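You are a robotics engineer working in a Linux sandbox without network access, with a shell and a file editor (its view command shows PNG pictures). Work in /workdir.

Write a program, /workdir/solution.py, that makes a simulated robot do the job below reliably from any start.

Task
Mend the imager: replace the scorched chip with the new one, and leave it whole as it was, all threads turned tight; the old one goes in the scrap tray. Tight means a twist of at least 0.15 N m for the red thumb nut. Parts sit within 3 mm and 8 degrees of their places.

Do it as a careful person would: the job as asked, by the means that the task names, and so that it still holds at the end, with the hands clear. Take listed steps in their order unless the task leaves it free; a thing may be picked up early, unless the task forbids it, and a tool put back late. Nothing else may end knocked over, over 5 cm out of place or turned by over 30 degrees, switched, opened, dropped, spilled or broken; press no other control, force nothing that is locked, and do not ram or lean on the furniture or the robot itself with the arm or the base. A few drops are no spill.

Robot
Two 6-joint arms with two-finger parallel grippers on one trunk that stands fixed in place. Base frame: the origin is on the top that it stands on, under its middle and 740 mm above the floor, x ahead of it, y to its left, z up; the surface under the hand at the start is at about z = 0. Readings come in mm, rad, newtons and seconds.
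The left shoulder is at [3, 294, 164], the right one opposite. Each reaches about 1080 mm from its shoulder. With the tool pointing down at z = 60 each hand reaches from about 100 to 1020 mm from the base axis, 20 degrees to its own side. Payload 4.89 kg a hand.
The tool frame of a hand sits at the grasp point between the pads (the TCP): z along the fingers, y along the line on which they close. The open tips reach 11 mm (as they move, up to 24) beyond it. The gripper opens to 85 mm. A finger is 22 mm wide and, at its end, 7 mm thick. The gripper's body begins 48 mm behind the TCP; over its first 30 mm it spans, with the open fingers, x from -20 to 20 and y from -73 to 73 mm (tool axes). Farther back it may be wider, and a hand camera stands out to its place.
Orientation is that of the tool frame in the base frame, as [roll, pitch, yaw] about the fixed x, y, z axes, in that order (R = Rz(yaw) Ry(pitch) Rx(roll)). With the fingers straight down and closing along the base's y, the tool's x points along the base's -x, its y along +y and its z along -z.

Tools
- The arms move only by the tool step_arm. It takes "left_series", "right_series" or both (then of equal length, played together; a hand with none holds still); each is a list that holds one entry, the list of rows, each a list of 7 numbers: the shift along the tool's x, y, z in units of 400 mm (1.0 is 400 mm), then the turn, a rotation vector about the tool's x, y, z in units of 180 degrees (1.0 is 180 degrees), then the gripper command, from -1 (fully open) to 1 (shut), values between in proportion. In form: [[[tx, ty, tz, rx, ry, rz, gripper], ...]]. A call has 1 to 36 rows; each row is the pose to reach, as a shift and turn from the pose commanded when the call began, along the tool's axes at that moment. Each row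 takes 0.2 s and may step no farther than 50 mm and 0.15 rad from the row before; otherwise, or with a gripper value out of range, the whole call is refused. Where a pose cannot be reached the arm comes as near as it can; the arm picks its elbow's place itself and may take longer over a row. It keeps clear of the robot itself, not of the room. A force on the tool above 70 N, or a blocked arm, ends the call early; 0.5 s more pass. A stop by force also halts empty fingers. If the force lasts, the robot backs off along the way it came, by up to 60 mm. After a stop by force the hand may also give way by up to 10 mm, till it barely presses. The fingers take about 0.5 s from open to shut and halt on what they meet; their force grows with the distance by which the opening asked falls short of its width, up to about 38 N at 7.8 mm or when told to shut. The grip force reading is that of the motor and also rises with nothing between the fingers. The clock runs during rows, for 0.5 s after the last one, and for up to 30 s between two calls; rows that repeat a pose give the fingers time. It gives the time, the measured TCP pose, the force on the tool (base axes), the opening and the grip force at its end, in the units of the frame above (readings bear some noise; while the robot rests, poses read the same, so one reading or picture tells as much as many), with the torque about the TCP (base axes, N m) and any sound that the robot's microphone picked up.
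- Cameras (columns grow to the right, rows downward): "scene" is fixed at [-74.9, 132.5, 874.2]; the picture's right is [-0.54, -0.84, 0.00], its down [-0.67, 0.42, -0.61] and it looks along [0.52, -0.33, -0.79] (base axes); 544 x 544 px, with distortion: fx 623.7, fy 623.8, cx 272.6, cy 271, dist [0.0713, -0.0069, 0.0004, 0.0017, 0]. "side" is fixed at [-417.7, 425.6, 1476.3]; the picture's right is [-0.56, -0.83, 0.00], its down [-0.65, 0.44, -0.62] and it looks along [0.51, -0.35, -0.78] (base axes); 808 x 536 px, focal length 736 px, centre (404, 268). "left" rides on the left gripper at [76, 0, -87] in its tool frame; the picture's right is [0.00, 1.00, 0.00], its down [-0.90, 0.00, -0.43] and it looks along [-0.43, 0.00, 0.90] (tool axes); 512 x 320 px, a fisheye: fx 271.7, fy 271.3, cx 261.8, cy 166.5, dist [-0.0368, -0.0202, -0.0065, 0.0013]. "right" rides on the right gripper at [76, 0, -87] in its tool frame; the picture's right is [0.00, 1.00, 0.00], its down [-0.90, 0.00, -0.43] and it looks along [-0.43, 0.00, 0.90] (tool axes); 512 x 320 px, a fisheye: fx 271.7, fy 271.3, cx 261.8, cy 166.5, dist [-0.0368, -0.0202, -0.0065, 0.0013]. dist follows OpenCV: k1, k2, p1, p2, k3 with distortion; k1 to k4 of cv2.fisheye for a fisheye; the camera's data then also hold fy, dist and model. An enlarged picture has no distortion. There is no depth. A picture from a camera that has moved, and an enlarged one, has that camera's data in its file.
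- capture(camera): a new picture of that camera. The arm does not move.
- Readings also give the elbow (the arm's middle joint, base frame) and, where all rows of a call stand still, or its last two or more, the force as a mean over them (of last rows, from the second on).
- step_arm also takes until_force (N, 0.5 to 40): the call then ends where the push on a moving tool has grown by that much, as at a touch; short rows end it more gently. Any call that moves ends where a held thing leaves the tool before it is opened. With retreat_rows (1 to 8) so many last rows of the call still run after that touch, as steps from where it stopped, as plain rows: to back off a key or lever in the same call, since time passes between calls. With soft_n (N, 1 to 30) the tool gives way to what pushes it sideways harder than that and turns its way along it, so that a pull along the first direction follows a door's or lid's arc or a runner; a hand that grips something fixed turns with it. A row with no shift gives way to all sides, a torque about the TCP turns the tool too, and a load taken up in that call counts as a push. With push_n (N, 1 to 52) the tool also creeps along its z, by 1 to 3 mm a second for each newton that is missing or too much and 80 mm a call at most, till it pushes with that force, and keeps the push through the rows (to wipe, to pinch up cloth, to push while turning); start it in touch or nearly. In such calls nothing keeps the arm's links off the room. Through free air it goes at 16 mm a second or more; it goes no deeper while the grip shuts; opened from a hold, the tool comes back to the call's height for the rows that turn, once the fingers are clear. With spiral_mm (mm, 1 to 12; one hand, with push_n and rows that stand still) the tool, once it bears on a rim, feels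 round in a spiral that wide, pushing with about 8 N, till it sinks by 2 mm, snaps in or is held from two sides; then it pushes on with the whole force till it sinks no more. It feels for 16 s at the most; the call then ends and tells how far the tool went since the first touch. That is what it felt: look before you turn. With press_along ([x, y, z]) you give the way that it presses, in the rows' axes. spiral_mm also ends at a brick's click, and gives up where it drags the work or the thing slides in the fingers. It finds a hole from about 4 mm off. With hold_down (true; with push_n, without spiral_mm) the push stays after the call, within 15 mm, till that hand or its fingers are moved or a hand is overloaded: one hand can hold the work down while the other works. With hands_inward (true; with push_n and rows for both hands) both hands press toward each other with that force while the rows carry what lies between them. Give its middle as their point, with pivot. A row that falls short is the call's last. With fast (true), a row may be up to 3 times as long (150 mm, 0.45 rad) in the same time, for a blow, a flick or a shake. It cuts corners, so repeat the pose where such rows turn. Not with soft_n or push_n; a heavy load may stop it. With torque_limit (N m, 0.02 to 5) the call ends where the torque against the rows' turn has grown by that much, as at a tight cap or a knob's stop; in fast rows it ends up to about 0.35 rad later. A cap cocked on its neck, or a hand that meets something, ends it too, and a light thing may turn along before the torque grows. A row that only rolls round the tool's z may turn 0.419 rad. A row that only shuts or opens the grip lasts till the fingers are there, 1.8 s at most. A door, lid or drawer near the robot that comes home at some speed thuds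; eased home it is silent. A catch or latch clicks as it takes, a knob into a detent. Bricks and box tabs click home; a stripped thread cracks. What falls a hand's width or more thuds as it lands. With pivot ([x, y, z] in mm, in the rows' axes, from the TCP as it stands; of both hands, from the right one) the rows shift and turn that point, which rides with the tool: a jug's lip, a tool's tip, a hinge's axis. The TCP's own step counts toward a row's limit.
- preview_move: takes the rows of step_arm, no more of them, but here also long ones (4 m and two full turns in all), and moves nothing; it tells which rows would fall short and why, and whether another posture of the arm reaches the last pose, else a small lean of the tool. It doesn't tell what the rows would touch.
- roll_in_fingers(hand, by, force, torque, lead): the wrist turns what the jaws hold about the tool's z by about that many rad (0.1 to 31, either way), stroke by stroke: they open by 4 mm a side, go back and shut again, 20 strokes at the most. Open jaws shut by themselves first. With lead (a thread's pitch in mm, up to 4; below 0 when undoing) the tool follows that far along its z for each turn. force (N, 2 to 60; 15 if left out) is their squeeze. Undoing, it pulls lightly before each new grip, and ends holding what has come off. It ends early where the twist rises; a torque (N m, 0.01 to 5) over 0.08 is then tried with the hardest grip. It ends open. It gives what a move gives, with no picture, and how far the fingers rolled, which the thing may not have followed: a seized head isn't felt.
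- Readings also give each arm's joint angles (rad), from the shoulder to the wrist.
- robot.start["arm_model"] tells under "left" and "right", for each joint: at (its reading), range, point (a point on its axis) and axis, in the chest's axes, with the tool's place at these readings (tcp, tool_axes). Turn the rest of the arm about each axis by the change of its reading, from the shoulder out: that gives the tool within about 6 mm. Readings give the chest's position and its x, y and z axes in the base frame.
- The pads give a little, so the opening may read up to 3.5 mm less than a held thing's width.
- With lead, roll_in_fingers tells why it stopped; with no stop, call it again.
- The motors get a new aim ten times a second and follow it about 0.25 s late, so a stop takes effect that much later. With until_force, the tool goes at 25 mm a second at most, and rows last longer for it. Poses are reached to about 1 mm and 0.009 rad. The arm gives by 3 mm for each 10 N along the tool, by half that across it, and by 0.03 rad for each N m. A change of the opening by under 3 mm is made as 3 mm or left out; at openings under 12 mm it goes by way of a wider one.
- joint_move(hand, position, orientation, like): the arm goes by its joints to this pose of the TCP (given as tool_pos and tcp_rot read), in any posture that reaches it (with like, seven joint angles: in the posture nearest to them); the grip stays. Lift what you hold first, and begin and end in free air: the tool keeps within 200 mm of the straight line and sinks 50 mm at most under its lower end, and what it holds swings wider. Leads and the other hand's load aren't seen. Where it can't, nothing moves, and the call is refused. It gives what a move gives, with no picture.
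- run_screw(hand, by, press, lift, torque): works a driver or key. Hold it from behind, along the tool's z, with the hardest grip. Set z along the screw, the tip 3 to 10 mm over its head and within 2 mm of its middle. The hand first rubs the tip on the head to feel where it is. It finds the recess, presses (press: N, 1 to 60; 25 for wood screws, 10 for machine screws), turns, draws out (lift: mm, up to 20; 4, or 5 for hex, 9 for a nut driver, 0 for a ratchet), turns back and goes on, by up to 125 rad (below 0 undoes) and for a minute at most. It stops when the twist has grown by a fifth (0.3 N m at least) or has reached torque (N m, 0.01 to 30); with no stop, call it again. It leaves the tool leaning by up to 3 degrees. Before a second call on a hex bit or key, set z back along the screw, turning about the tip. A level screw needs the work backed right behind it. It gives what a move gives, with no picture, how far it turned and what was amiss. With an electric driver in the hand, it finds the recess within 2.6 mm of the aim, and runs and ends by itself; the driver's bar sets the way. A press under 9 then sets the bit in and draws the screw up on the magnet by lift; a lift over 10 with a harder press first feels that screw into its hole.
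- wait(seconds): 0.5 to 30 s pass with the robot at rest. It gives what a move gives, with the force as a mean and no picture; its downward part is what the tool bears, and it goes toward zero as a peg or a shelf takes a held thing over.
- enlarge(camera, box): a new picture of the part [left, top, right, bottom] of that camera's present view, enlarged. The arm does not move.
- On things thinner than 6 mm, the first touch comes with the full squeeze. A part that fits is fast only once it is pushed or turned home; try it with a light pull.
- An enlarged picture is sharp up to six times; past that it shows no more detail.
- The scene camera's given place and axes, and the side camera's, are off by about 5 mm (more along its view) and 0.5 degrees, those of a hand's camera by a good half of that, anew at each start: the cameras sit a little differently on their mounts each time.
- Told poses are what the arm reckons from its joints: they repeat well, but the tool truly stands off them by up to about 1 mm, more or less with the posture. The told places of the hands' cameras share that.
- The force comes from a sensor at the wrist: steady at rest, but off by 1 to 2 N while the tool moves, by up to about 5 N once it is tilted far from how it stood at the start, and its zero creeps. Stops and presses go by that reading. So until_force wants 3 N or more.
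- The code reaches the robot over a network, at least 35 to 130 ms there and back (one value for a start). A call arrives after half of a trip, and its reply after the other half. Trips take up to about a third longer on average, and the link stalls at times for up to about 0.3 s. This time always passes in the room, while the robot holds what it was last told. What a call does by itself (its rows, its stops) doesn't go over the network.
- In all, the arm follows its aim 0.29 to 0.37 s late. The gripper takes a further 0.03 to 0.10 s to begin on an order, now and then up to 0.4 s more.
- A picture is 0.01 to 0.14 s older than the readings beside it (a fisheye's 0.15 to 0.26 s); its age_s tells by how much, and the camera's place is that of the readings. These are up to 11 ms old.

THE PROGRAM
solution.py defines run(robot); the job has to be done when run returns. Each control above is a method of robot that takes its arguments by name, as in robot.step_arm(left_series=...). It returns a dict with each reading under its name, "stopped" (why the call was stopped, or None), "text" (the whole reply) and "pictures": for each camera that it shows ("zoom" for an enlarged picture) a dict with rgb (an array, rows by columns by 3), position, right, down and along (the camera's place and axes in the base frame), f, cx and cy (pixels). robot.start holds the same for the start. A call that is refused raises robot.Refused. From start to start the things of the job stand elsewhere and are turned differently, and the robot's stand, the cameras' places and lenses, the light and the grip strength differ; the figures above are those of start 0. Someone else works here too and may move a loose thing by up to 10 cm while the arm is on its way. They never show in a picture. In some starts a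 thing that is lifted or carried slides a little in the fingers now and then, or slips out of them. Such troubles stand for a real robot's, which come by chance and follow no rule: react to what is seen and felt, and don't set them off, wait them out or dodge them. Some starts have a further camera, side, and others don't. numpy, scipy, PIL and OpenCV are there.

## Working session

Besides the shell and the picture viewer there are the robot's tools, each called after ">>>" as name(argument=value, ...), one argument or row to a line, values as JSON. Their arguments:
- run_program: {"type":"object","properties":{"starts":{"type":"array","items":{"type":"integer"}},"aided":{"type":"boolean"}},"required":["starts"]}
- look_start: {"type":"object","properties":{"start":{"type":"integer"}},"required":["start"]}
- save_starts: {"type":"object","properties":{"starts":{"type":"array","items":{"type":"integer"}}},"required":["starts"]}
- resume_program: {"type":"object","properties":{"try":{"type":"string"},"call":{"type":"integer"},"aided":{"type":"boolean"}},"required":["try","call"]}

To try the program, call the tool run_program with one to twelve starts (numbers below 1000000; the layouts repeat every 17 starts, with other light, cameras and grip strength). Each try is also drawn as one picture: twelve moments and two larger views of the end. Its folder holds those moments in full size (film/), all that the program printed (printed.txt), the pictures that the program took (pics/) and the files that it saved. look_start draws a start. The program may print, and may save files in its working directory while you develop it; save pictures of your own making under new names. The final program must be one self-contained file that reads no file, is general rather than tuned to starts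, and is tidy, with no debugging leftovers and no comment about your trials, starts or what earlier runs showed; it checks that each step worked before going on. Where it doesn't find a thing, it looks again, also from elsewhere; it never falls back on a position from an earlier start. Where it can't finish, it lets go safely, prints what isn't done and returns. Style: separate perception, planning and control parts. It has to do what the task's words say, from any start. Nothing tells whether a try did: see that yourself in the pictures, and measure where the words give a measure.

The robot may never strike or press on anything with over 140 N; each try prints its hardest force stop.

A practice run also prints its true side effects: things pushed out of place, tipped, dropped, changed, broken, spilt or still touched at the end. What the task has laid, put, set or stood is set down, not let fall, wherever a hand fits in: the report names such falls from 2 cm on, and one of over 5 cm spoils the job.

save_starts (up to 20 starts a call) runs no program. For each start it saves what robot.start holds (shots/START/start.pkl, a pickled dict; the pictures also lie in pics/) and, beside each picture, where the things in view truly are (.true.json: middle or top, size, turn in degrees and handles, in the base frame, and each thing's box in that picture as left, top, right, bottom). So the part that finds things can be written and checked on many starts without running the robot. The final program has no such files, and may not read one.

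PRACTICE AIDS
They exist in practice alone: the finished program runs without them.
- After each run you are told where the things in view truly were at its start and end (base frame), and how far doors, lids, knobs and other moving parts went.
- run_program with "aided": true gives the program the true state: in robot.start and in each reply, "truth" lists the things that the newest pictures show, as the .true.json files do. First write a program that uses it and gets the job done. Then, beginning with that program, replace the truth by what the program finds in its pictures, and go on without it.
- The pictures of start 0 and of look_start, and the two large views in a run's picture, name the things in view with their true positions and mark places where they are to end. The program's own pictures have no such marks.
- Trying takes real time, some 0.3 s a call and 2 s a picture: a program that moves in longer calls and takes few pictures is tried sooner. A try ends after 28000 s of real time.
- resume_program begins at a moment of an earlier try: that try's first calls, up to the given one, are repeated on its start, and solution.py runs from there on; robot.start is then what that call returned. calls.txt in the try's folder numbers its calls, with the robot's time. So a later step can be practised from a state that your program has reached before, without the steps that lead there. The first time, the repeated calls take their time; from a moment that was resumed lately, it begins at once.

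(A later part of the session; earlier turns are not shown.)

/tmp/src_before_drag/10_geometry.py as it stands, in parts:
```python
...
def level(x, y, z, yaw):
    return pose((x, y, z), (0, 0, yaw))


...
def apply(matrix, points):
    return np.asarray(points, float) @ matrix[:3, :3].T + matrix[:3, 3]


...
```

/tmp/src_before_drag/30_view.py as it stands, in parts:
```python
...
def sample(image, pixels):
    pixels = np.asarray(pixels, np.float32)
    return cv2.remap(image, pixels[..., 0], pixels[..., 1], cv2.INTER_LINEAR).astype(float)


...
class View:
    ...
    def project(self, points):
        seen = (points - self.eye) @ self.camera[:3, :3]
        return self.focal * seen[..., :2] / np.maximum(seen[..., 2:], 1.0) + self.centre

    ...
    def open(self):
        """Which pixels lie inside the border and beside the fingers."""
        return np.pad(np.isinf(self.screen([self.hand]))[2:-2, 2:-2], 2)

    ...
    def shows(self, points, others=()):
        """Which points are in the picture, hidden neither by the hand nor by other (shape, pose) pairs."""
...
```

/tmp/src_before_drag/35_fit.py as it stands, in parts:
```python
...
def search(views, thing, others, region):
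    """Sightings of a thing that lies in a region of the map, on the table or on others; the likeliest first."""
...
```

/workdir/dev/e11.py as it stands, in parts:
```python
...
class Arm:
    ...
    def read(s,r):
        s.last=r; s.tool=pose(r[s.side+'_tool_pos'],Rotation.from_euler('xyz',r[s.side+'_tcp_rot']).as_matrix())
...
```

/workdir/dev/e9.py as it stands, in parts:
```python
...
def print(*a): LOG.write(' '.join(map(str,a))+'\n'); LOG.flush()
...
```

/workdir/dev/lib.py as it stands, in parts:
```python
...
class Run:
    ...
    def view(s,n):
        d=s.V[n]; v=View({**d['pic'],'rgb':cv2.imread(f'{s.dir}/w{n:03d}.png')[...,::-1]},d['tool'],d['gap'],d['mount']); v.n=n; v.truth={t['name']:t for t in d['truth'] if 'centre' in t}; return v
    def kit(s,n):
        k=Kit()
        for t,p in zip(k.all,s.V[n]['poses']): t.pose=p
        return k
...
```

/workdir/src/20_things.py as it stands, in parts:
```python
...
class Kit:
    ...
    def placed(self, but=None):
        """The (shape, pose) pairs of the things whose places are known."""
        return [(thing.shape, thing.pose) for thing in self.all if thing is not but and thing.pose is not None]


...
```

```bash
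cd /workdir; cat dev/data.py dev/t_grasp.py dev/v.py dev/lg.sh; cat runs/035_start7/drops.txt | head -40
```

```text
exec(open('/workdir/dev/lib.py').read())
import re
NAMES={'thumb nut':'red thumb nut','cooler':'finned chip cooler','driver board':'chip driver board'}
def cases(run, most=3):
    """(thing, view, pose, others) for views aimed at a thing whose logged sighting agreed with the truth"""
    R=Run(run); seen={}
    for l in open(R.dir+'/log.txt'):
        m=re.search(r'examine -> ([a-z ]+) w(\d+) \[(\S+) (\S+) (\S+) yaw (\S+) tilt (\S+?)\] m (\S+) err \[(.*?)\]',l)
        if not m or m[7].endswith('v') or float(m[7])>4: continue
        if max(abs(float(x)) for x in m[9].split())>2: continue
        n=int(m[2]); k=R.kit(n); where=level(*map(float,m.groups()[2:5]),np.radians(float(m[6])))
        th=min([t for t in k.all if t.name==m[1]],key=lambda t: 0 if t.pose is None else t.apart(t.pose,where))
        key=(m[1],where[2,3]>20); seen[key]=seen.get(key,0)+1
        if seen[key]<=most: yield th,R.view(n),where,k.placed(th)
import sys,glob,pickle,time
src=sys.argv[1]
for f in sorted(glob.glob(src+'/*.py')): exec(compile(open(f).read(),f,'exec'))
class FA:
    def __init__(s,st): s.wrist=Wrist(st['arm_model']['right'])
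for run in sys.argv[2:]:
    st=pickle.load(open(f"/workdir/shots/{int(run.split('start')[1])%17}/start.pkl",'rb')); arm=FA(st); out=[]
    for k in (3,4,5,6,7,8,9,10,11,12,13):
        try: d=pickle.load(open(f'/workdir/runs/{run}/state{k:02d}.pkl','rb'))
        except Exception: continue
        kit=Kit(); g=Ground(arm.wrist.base); g.__dict__.update(d['ground'])
        for t,p in zip(kit.all,d['poses']): t.pose=p
        pl=Planner(arm,kit,g); pl.can_visit=lambda *a:True
        part=[0,0,0,*kit.stack[::-1],kit.old_chip,kit.new_chip,*kit.stack,*kit.nuts][k]
        tg=pl.targets_on_table(part) if k<7 else (pl.targets_in_tray(part) if k==7 else pl.targets_in_imager(part))+pl.targets_on_table(part,8)
        t0=time.time(); h=pl.choose_grasp(part,tg,[]); dt=time.time()-t0; tool=h.tool_for(part.pose); t=pl.choose_target(h,tg)
        out.append(f"{k}:{h.grip.pinch[0]}/{h.grip.opening-h.grip.width}/z{tool[2,3]:.0f}/t{angle_between(tool[:3,2],-UP):.1f}/{'I' if t.in_imager else 'T'}{dt:.0f}s"+('H' if k>7 and hasattr(pl,'hemmed_in') and pl.hemmed_in(h,[]) else ''))
    print(run,' '.join(out))
exec(open('/workdir/dev/lib.py').read())
R=Run(sys.argv[1]); ns=list(map(int,sys.argv[2:])); ims=[]
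for n in ns:
    im=R.view(n).rgb.copy(); cv2.putText(im,str(n),(5,30),0,1,(255,0,255),2); ims.append(im)
save(ims,min(5,len(ims)),size=340)
#!/bin/bash
# lg.sh run from to
sed -n "/$2/,/$3/p" /workdir/runs/$1/log.txt | grep -v "preview no\|look_past" | sed 's/stopped in row [0-9]* (right hand): //; s/  */ /g; s/ cpu.*//' | cut -c1-${4:-165}
0 frame tray w8 FAIL there is no way to take hold of the contact frame where it lies 14s landed ([408.0, -232.0, 20.0], 51) ended ([408.0, -232.0, 20.0], 51)
1 new_chip tray w13 FAIL the new chip was not found 288s landed ([419.0, -306.0, 19.0], 50) ended ([401.0, -257.0, 9.0], 0)
2 plate edge w67 FAIL there is no way to take hold of the backing plate where it lies 14s landed ([345.0, -267.0, 39.0], 90) ended ([345.0, -267.0, 39.0], 90)
3 cooler tray w74 ok 231s landed ([362.0, -219.0, 31.0], 13) ended ([509.0, -346.0, 10.0], 0)
4 nut edge w112 ok 120s landed ([193.0, -69.0, 10.0], 80) ended ([164.0, -70.0, 16.0], 0)
5 nut edge w130 FAIL there is no way to take hold of the thumb nut where it lies 18s landed ([303.0, -111.0, 16.0], 180) ended ([164.0, -70.0, 16.0], 0)
```

```bash
cd /workdir; cat > dev/slips.py <<'EOF'
import glob,re,pickle,sys
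for f in sorted(glob.glob('/workdir/runs/*/log.txt')):
    L=open(f).read().split('\n'); step=''
    for i,l in enumerate(L):
        if '==' in l: step=l.split('==')[1].strip()[:32]
        if 'left the tool' in l:
            pos=re.search(r'\[([^\]]*)\] gap',l)
            nxt=[x for x in L[i:i+60] if 'examine ->' in x and 'err' in x and 'scrap tray' not in x.split('->')[1][:14]]
            good=[x for x in nxt if float(re.search(r' m (\S+)',x)[1])>0.55]
            print(f.split('/')[3],'|',step,'|',pos and pos[1],'|',re.sub(r' cpu.*| err \[.*?\]','',good[0].split('->')[1]) if good else '-')
EOF
python3 dev/slips.py; ls runs | wc -l
```

```text
015_start0 |  | 415.4, -132.7, 107.0 |  thumb nut w13 [403.1 -134.5 0.0 yaw -147 tilt 0.0] m 0.83 T yaw 35.0 tilt 0 
015_start0 |  | 468.1, -152.6, 73.0 |  backing plate w26 [465.0 -193.2 0.0 yaw -90 tilt 0.0] m 0.83 T yaw -90.0 tilt 0 
015_start0 |  | 417.1, -81.7, 90.7 |  contact frame w55 [458.7 -73.1 -0.0 yaw -88 tilt 0.0] m 0.84 T yaw -88.0 tilt 0 
017_start10 | 3 take off the cooler call 160 | 171.0, -112.0, 135.2 |  cooler w21 [170.8 -112.0 79.4 yaw -45 tilt 0.3] m 0.79 T yaw -45.0 tilt 0 
017_start10 | 12 fit the cooler call 420 | 101.3, -113.9, 126.2 |  cooler w78 [50.8 -118.5 0.0 yaw -48 tilt 0.0] m 0.78 T yaw -48.0 tilt 0 
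021_start13 | 5 take off the driver board call | 546.8, -200.4, 47.0 |  driver board w31 [541.5 -199.0 0.0 yaw -45 tilt 0.0] m 0.93 T yaw -45.0 tilt 0 
021_start13 | 6 take off the contact frame cal | 355.9, -272.0, 104.7 |  contact frame w36 [336.6 -250.5 4.9 yaw 139 tilt 6.2] m 0.97 T yaw -41.0 tilt 6 
025_start4 | 11 fit the backing plate call 33 | 474.5, -226.6, 87.0 |  backing plate w64 [505.1 -270.4 -0.0 yaw 84 tilt 0.0] m 0.78 T yaw -96.0 tilt 0 
025_start6 | 6 take off the contact frame cal | 376.6, -219.3, 101.4 |  contact frame w37 [338.1 -197.5 4.2 yaw -76 tilt 5.0] m 0.95 T yaw -76.0 tilt 175 
025_start6 | 6 take off the contact frame cal | 416.2, -302.2, 71.4 |  contact frame w42 [383.9 -259.5 12.4 yaw 135 tilt 44.5] m 0.79 T yaw -45.0 tilt 136 
025_start7 | 11 fit the backing plate call 39 | 321.9, -283.8, 118.1 |  backing plate w74 [317.3 -349.9 6.5 yaw 16 tilt 10.7] m 0.85 T yaw 16.0 tilt 167 
034_start303 | 9 fit the contact frame call 319 | 237.6, -117.1, 134.2 |  contact frame w56 [336.1 -110.9 -0.0 yaw 96 tilt 0.0] m 0.93 T yaw -84.0 tilt 0
034_start6 | 12 fit the cooler call 426 | 207.9, 109.2, 62.1 |  cooler w80 [204.3 111.0 -0.0 yaw -40 tilt 0.0] m 0.80 T yaw -40.0 tilt 0 
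96
```

```bash
cd /workdir; cp -r src /tmp/src_before_flip; dev/lg.sh 035_start7 "DROP 0" "DROP 2" 200 | head -60; cat dev/t_drag.py
```

```text
 575.0 == DROP 0 frame tray call 38
 580.8 search -> contact frame w[8, 9] [409.7 -229.1 18.2 yaw 148 tilt 51.3] 0.75 
 580.8 examine -> contact frame w9 [409.7 -229.1 18.2 yaw 148 tilt 51.3] m 0.75 err [0.1 0.2 0.7] T yaw -32.0 tilt 51 
 589.3 choose_grasp -> None 
 589.3 choose_drag -> None 
 595.2 examine -> new chip w11 [254.0 -403.4 -0.0 yaw -34 tilt 0.0] m 0.91 err [-0. -0.4 -0.2] T yaw 146.0 tilt 0 
 595.2 choose_grasp -> (0, 0, 6) play 16 clash -3.0 turn 3.1 tool [254.9 -404.1 29.2 yaw 146 tilt 22.9v] q7 -0.0 
 605.5 find_in_hand -> w12 m 0.94 d [-1. 0.2 0.7] [ 0.003 -0.086 -0.003] err [ 0.3 -0.5 -1.3] T yaw 146.0 tilt 0 
 617.7 == DROP 1 new_chip tray call 61
 623.7 search -> new chip w[13, 14] [416.0 -304.4 21.7 yaw 58 tilt 51.5v] 0.68 
 629.1 search -> new chip w[13, 14, 15] [422.4 -308.3 15.9 yaw 58 tilt 50.8] 0.73 
 629.1 examine -> new chip w15 [422.4 -308.3 15.9 yaw 58 tilt 50.8] m 0.73 err [ 0.1 -0.3 -0.1] T yaw -122.0 tilt 50 
 636.6 search -> new chip w[16, 17] [422.4 -308.3 15.6 yaw -122 tilt 51.3] 0.75 
 636.6 examine -> new chip w17 [422.4 -308.3 15.6 yaw 59 tilt 51.3] m 0.76 err [ 0.1 -0.4 -0.3] T yaw -122.0 tilt 50 
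 636.6 choose_grasp -> (0, 0, 6) play 16 clash 6.1 turn 1.6 tool [413.0 -303.0 43.8 yaw 148 tilt 39.8v] q7 0.7 
 636.6 choose_drag -> [413.9 -297.2 39.4 yaw -165 tilt 0.0v] [409.2 -290.8 33.7 yaw -165 tilt 0.0v] 
 642.6 # 80 STOP the force on the tool changed by as muc [413.4, -296.7, 51.2] gap 0.0 F [-0.7, 0.4, 0.2] 
 644.7 # 81 STOP [409.8, -290.6, 46.5] gap 0.0 F [-0.1, -0.2, -0.5] 
 652.2 search -> new chip w[18, 19] [421.5 -307.0 14.1 yaw -121 tilt 21.0] 0.59 
 660.6 search -> new chip w[18, 19, 20] [422.2 -308.0 15.5 yaw -122 tilt 49.0] 0.73 
 660.6 examine -> new chip w20 [422.2 -308.0 15.5 yaw -122 tilt 49.0] m 0.73 err [ 0.1 -0.1 0.7] T yaw -122.0 tilt 47 
 660.6 choose_grasp -> (0, 0, 6) play 16 clash 6.0 turn 1.6 tool [413.8 -303.3 44.1 yaw 148 tilt 37.5v] q7 0.7 
 660.6 choose_drag -> [413.7 -296.8 39.8 yaw -165 tilt 0.0v] [409.0 -290.3 33.7 yaw -165 tilt 0.0v] 
 669.1 # 95 STOP the force on the tool changed by as muc [413.5, -297.4, 50.4] gap 0.0 F [-0.6, 0.3, -0.2] 
 671.0 # 96 STOP [409.1, -291.1, 47.7] gap 0.0 F [-0.2, -0.1, -0.3] 
 678.4 search -> new chip w[21, 22] [422.4 -307.6 14.9 yaw -121 tilt 48.3] 0.76 
 678.4 examine -> new chip w22 [422.4 -307.6 14.9 yaw -121 tilt 48.3] m 0.76 err [0.3 0.2 0.1] T yaw -122.0 tilt 46 
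 678.4 choose_grasp -> (0, 0, 6) play 16 clash 6.7 turn 1.6 tool [414.3 -303.4 43.6 yaw 148 tilt 36.8v] q7 0.7 
 678.4 choose_drag -> [408.6 -305.0 39.2 yaw 177 tilt 0.0v] [403.9 -298.5 33.7 yaw 177 tilt 0.0v] 
 686.2 # 107 STOP the force on the tool changed by as muc [408.7, -304.9, 48.1] gap 0.0 F [-0.4, 0.4, -0.4] 
 688.3 # 108 STOP [403.9, -298.3, 42.5] gap 0.0 F [-0.2, -0.2, -0.5] 
 695.8 search -> new chip w[23, 24] [420.9 -305.7 4.4 yaw 59 tilt 4.7] 0.83 
 695.8 examine -> new chip w24 [420.5 -305.3 4.0 yaw 59 tilt 0.0] m 0.80 err [-0.5 -0.3 -0.2] T yaw -121.0 tilt 0 
 695.8 choose_grasp -> (0, 0, 6) play 7 clash -3.0 turn 3.1 tool [420.5 -305.3 30.8 yaw -121 tilt 0.0v] q7 -1.1 
 703.5 # 118 STOP the force on the tool changed by as mu [421.3, -305.0, 36.3] gap 39.2 F [-0.3, 0.4, 0.8] 
 704.8 reach_round !! the fingers met something on their way down
 704.8 pick !! the fingers met something on their way down
 706.4 examine -> new chip w25 [420.0 -305.2 4.0 yaw 59 tilt 0.0] m 0.96 err [-1. -0.2 -0.1] T yaw -121.0 tilt 0 
 706.4 choose_grasp -> (0, 0, 6) play 16 clash -0.8 turn 0.0 tool [419.6 -305.9 34.0 yaw 59 tilt 11.5v] q7 1.9 
 721.5 find_in_hand -> w26 m 0.64 d [ 0.7 -0.5 -0.8] [-0.001 0.01 -0.001] err [ 0.7 -0.1 1.6] T yaw -121.0 tilt 0 
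 724.5 choose_target -> [138.0 -112.0 0.0 yaw -75 tilt 0.0] False tool [137.2 -111.1 29.1 yaw -75 tilt 10.9v] 
 726.9 # 130 STOP the force on the tool passed its limit [417.0, -253.2, 105.4] gap 46.1 F [0.0, -0.2, -0.5] 
 726.9 put !! the arm was stopped on its way: the force on the tool passed its limit at 78 N (the readings are from after the stop); the commanded pose is now the measured one
 735.7 search -> new chip w[27, 28] [399.9 -253.3 13.6 yaw -106 tilt 7.4] 0.33 
 741.1 search -> new chip w[27, 28, 29] [484.8 -319.1 18.5 yaw 136 tilt 48.0v] 0.34 
 741.1 examine -> new chip w29 [484.8 -319.1 18.5 yaw 136 tilt 48.0v] m 0.34 err [ 86.2 -64.8 6.2] T yaw -106.0 tilt 0 
 753.0 search -> new chip w[30, 31, 32] [491.9 -329.4 8.2 yaw -42 tilt 32.6] 0.41 
 761.2 search -> new chip w[33, 34] [523.1 -355.7 10.3 yaw -44 tilt 12.0] 0.43 
 766.6 search -> new chip w[33, 34, 35] [521.9 -358.4 21.7 yaw -44 tilt 13.1v] 0.34 
 766.6 examine -> new chip w35 [521.9 -358.4 21.7 yaw -44 tilt 13.1v] m 0.34 err [ 120.1 -100.6 8. ] T yaw -106.0 tilt 0 
 774.6 search -> new chip w[36, 37] [398.6 -256.4 10.9 yaw -104 tilt 25.8] 0.35 
 780.0 search -> new chip w[36, 37, 38] [374.4 -243.1 9.0 yaw -5 tilt 10.6] 0.19 
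 780.0 examine -> new chip w38 [401.0 -256.8 3.9 yaw -105 tilt 1.0] m 0.25 err [ 0.1 0.1 -0.3] T yaw -106.0 tilt 0 
 796.4 search -> new chip w[39, 40, 41, 42] [488.4 -326.3 17.0 yaw -43 tilt 32.0v] 0.50 
 806.6 search -> new chip w[43, 44] [517.2 -358.6 9.5 yaw -48 tilt 6.6] 0.32 
 811.6 search -> new chip w[43, 44, 45] [508.1 -344.7 6.3 yaw 44 tilt 17.5] 0.21 
 811.6 examine -> new chip w45 [489.4 -326.0 16.3 yaw -43 tilt 29.8v] m 0.30 err [ 90. -70.8 3.1] T yaw -106.0 tilt 0 
 819.7 search -> new chip w[46, 47] [472.2 -439.1 21.7 yaw -52 tilt 85.2v] 0.41 
 825.1 search -> new chip w[46, 47, 48] [525.2 -365.8 11.3 yaw 136 tilt 10.7] 0.41 
 825.1 examine -> new chip w48 [525.2 -365.8 11.3 yaw 136 tilt 10.7] m 0.41 err [ 124.7 -109.5 7. ] T yaw -106.0 tilt 0 
exec(open('/workdir/dev/lib.py').read())
st=pickle.load(open('/workdir/shots/6/start.pkl','rb'))
class FA: wrist=Wrist(st['arm_model']['right'])
d=pickle.load(open('/workdir/runs/025_start6/state09.pkl','rb')); kit=Kit(); g=Ground(FA.wrist.base); g.__dict__.update(d['ground'])
for t,p in zip(kit.all,d['poses']): t.pose=p
pl=Planner(FA,kit,g); pl.can_visit=lambda *a:True
def rep(part):
    t0=time.time(); w=pl.choose_drag(part); h=pl.choose_grasp(part,pl.targets_on_table(part),[])
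    print(P(part.pose),[s.round()[:2].tolist() for s in pl.ways_out(part)][:4], w and (P(w[0]),P(w[1])), h and (P(h.tool_for(part.pose)),h.grip.play,h.grip.pinch,pl.hemmed_in(h,[])),f'{time.time()-t0:.1f}s')
rep(kit.frame)
for s in (1,-1):
    kit.frame.pose=level(383.9,-259.5,12.4,np.radians(135))@pose(turn=(s*np.radians(44.5),0,0)); rep(kit.frame)
kit.frame.pose=level(337.9,-197.3,4.4,np.radians(-76))@pose(turn=(0,0.09,0)); rep(kit.frame)
kit.frame.pose=kit.tray.pose@level(0,-26,4,0); kit.old_chip.pose=None; rep(kit.frame)
kit.frame.pose=kit.housing.pose@level(0,56,4,0)@pose(turn=(-0.2,0,0)); rep(kit.frame)
kit.frame.pose=kit.housing.pose@level(0,45,26,0)@pose(turn=(-1.2,0,0)); rep(kit.frame)
kit.frame.pose=kit.housing.pose@level(73,0,8,np.pi/2); rep(kit.frame)
```

```bash
cd /workdir; python3 dev/v.py 035_start7 8 9 13 14 15 67 68 131 132 74
```

```text
(no output)
```

View /workdir/pics/a.png

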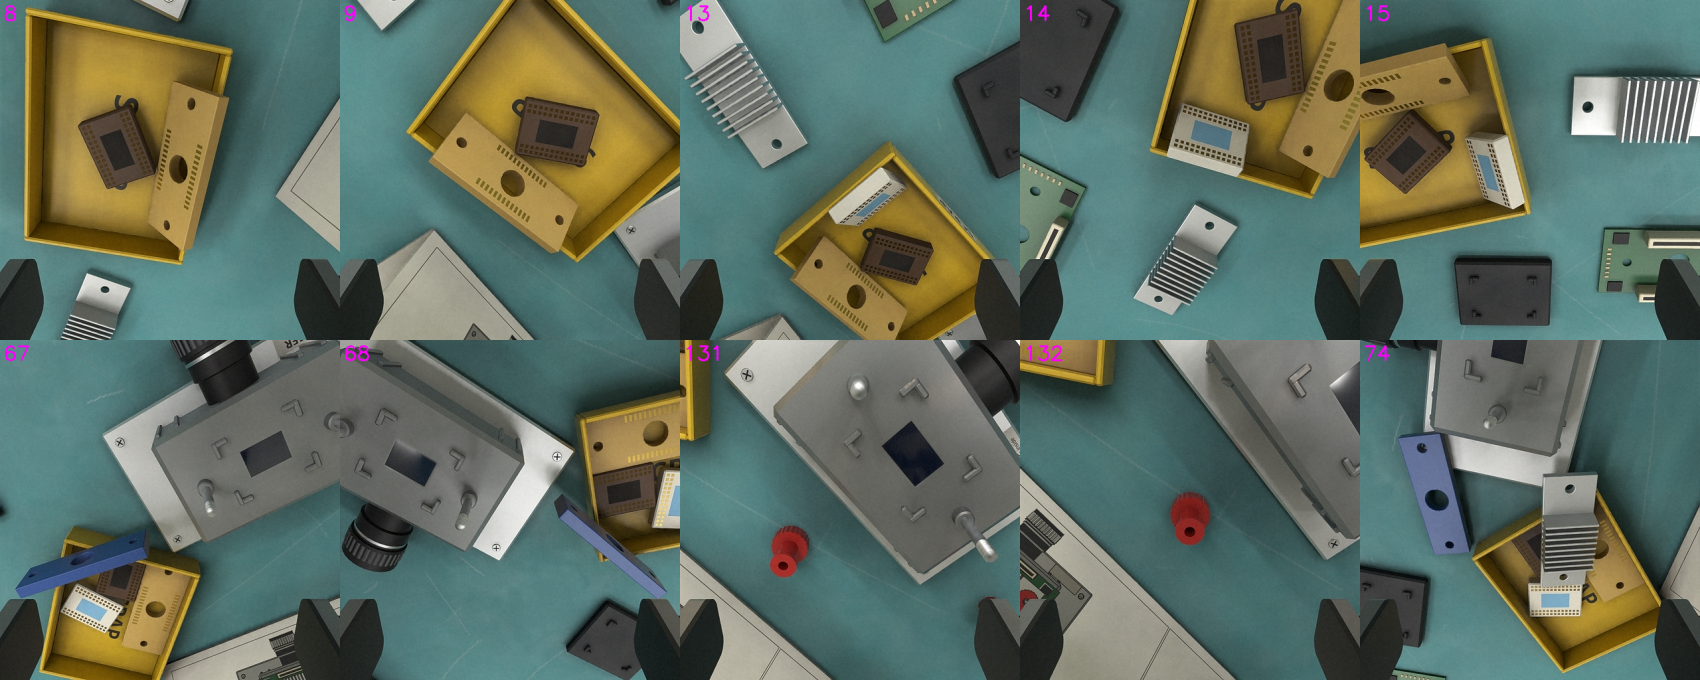

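```bash
cd /workdir; cat > dev/t_pads.py <<'EOF'
exec(open('/workdir/dev/data.py').read())
def ripple(view, where, others, shape, z=8, rows=(12,13,14), pitch=3.0):
    xs=np.arange(-19.5,19.5,0.5); out=[]
    for side in (1,-1):
        pts=apply(where,np.array([[(x,side*y,z) for x in xs] for y in rows]))
        if not view.shows(pts.reshape(-1,3),[*others,(shape,where)][:len(others)]).all(): continue
        s=np.log(sample(view.rgb.astype(np.float32),view.project(pts))+14).mean(0)
        s=(s-s.mean(0))*np.hanning(len(xs))[:,None]
        amp=lambda p: norm(np.abs(np.exp(2j*np.pi*xs/p)@s))/len(xs)*4
        out.append((amp(pitch),np.median([amp(p) for p in (1.8,2.0,2.2,2.4,4,4.5,5,6)])))
    return out
for run in sys.argv[1:]:
    R=Run(run); res=[]
    for l in open(R.dir+'/log.txt'):
        m=re.search(r'examine -> contact frame w(\d+) \[(\S+) (\S+) (\S+) yaw (\S+) tilt (\S+?)\] m (\S+) err \[(.*?)\] T yaw \S+ tilt (\d+)',l)
        if not m or m[6].endswith('v') or float(m[6])>2 or float(m[7])<0.55: continue
        n=int(m[1]); k=R.kit(n); v=R.view(n); where=level(*map(float,m.groups()[1:4]),np.radians(float(m[5])))
        res.append(f"T{m[9]}:"+','.join(f"{a*100:.1f}/{b*100:.1f}" for a,b in ripple(v,where,k.placed(k.frame),k.frame.shape)))
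    if res: print(run,f"dim {v.dimness:.1f}",' '.join(res[:6]))
EOF
python3 dev/t_pads.py $(ls runs | grep -E '^(021|025|031|034)')
```

```text
021_start11 dim 0.0 T0:22.0/0.4,28.8/0.2 T0:33.9/0.4,39.2/0.5 T0:24.2/0.3,31.5/0.3 T0:7.9/0.8,26.1/0.6
021_start13 dim 0.0 T0:11.1/0.4,15.1/0.4 T0:35.9/1.0,42.3/0.4 T0:22.7/1.0,28.1/0.6 T0:12.8/1.2,36.6/1.6
021_start16 dim 0.0 T0:37.1/0.6,39.7/0.8 T0:21.5/0.8,24.7/0.6 T0:20.1/0.5,22.7/0.4 T0:24.5/0.6,28.1/0.6
021_start17 dim 0.0 T0:24.8/0.7,20.6/0.5 T0:25.1/0.8,27.0/0.6 T0:23.0/1.0,23.3/0.6
021_start3 dim 0.0 T0:30.5/0.6,34.3/0.6 T0:7.5/0.4,11.6/1.0 T0:9.4/0.4,9.9/0.5 T0:28.5/0.6,32.3/0.5
021_start6 dim 0.0 T0:23.3/0.6,24.4/0.7 T0:32.4/0.5,39.3/0.5
021_start8 dim 0.0 T0:30.8/0.5,21.2/0.5 T0:24.1/0.8,23.7/0.6 T0:15.0/0.4,14.4/0.3 T0:22.9/0.5,23.1/0.4
021_start9 dim 0.0 T0:56.2/1.4,46.2/0.5 T0:34.6/0.5,40.5/0.5 T0:44.7/0.6,40.5/0.4 T0:35.2/0.5,39.0/0.7
025_start11 dim 0.0 T0:21.6/0.4,28.0/0.3 T0:7.5/0.7,22.1/0.8 T0:23.0/0.3,33.0/0.2 T0:7.9/0.4,26.7/1.0
025_start16 dim 0.0 T0:43.0/0.6,30.6/0.4 T0:31.5/0.4,39.6/0.4 T0:31.5/0.7,42.1/0.5 T0:35.0/0.6,42.6/0.5
025_start18 dim 0.0 T0:16.6/0.3,16.9/0.3 T0:11.6/0.5,15.6/0.4 T0:22.2/0.4,30.6/0.3 T0:23.3/0.3,36.3/0.5
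025_start4 dim 0.0 T0:20.4/0.5,30.4/0.4 T0:26.9/0.7,16.1/0.8 T0:18.4/0.4,8.8/0.4 T0:29.5/0.8,18.8/0.4
025_start6 dim 0.0 T0:23.0/0.8,27.9/0.7 T180:0.2/0.2,0.2/0.3 T180:0.2/0.2,0.3/0.5 T180:0.4/0.3,0.2/0.3 T180:0.2/0.3,0.2/0.3 T180:0.4/0.4,0.1/0.3
025_start7 dim 0.0 T0:37.4/0.5,33.1/0.9 T0:33.5/0.6,38.3/0.5 T0:29.0/0.4,23.0/0.3 T0:33.4/0.4,39.4/0.6
031_start6 dim 0.0 T180:0.2/0.3,0.2/0.4 T180:0.7/0.3,0.3/0.3
034_start12 dim 1.1 T0:45.3/1.4,37.4/1.7 T0:51.4/2.0,49.5/1.6 T0:72.3/1.2,72.5/2.4 T0:56.4/2.6,56.4/4.1
034_start221 dim 0.2 T0:15.4/0.9,23.3/0.9 T0:19.1/0.9,20.0/4.6 T0:22.5/1.2,25.2/3.4 T0:22.9/5.6,18.3/3.3
034_start303 dim 0.3 T0:26.8/2.7,21.8/4.1 T0:5.9/0.9,5.7/0.8 T0:6.7/0.9,5.5/0.8 T0:6.0/1.9 T0:13.5/1.0,7.6/2.4 T0:21.8/1.4,24.7/8.0
034_start313 dim 0.2 T0:21.3/0.5,10.8/0.7 T0:5.7/0.8,5.8/0.9 T0:12.8/0.5,15.4/0.6 T0:5.2/0.7,7.0/0.7 T0:7.6/1.1,6.7/0.5 T0:9.8/0.8,7.4/0.8
034_start337 dim 0.3 T0:13.7/0.7,12.6/1.4 T0:10.5/0.6,12.1/0.4 T0:15.6/0.8,16.9/0.8
034_start6 dim 0.0 T0:31.1/0.7,22.3/0.6 T0:36.6/0.6,43.5/0.4 T0:26.5/0.5,31.7/0.4 T0:29.1/0.6,35.0/0.6
```

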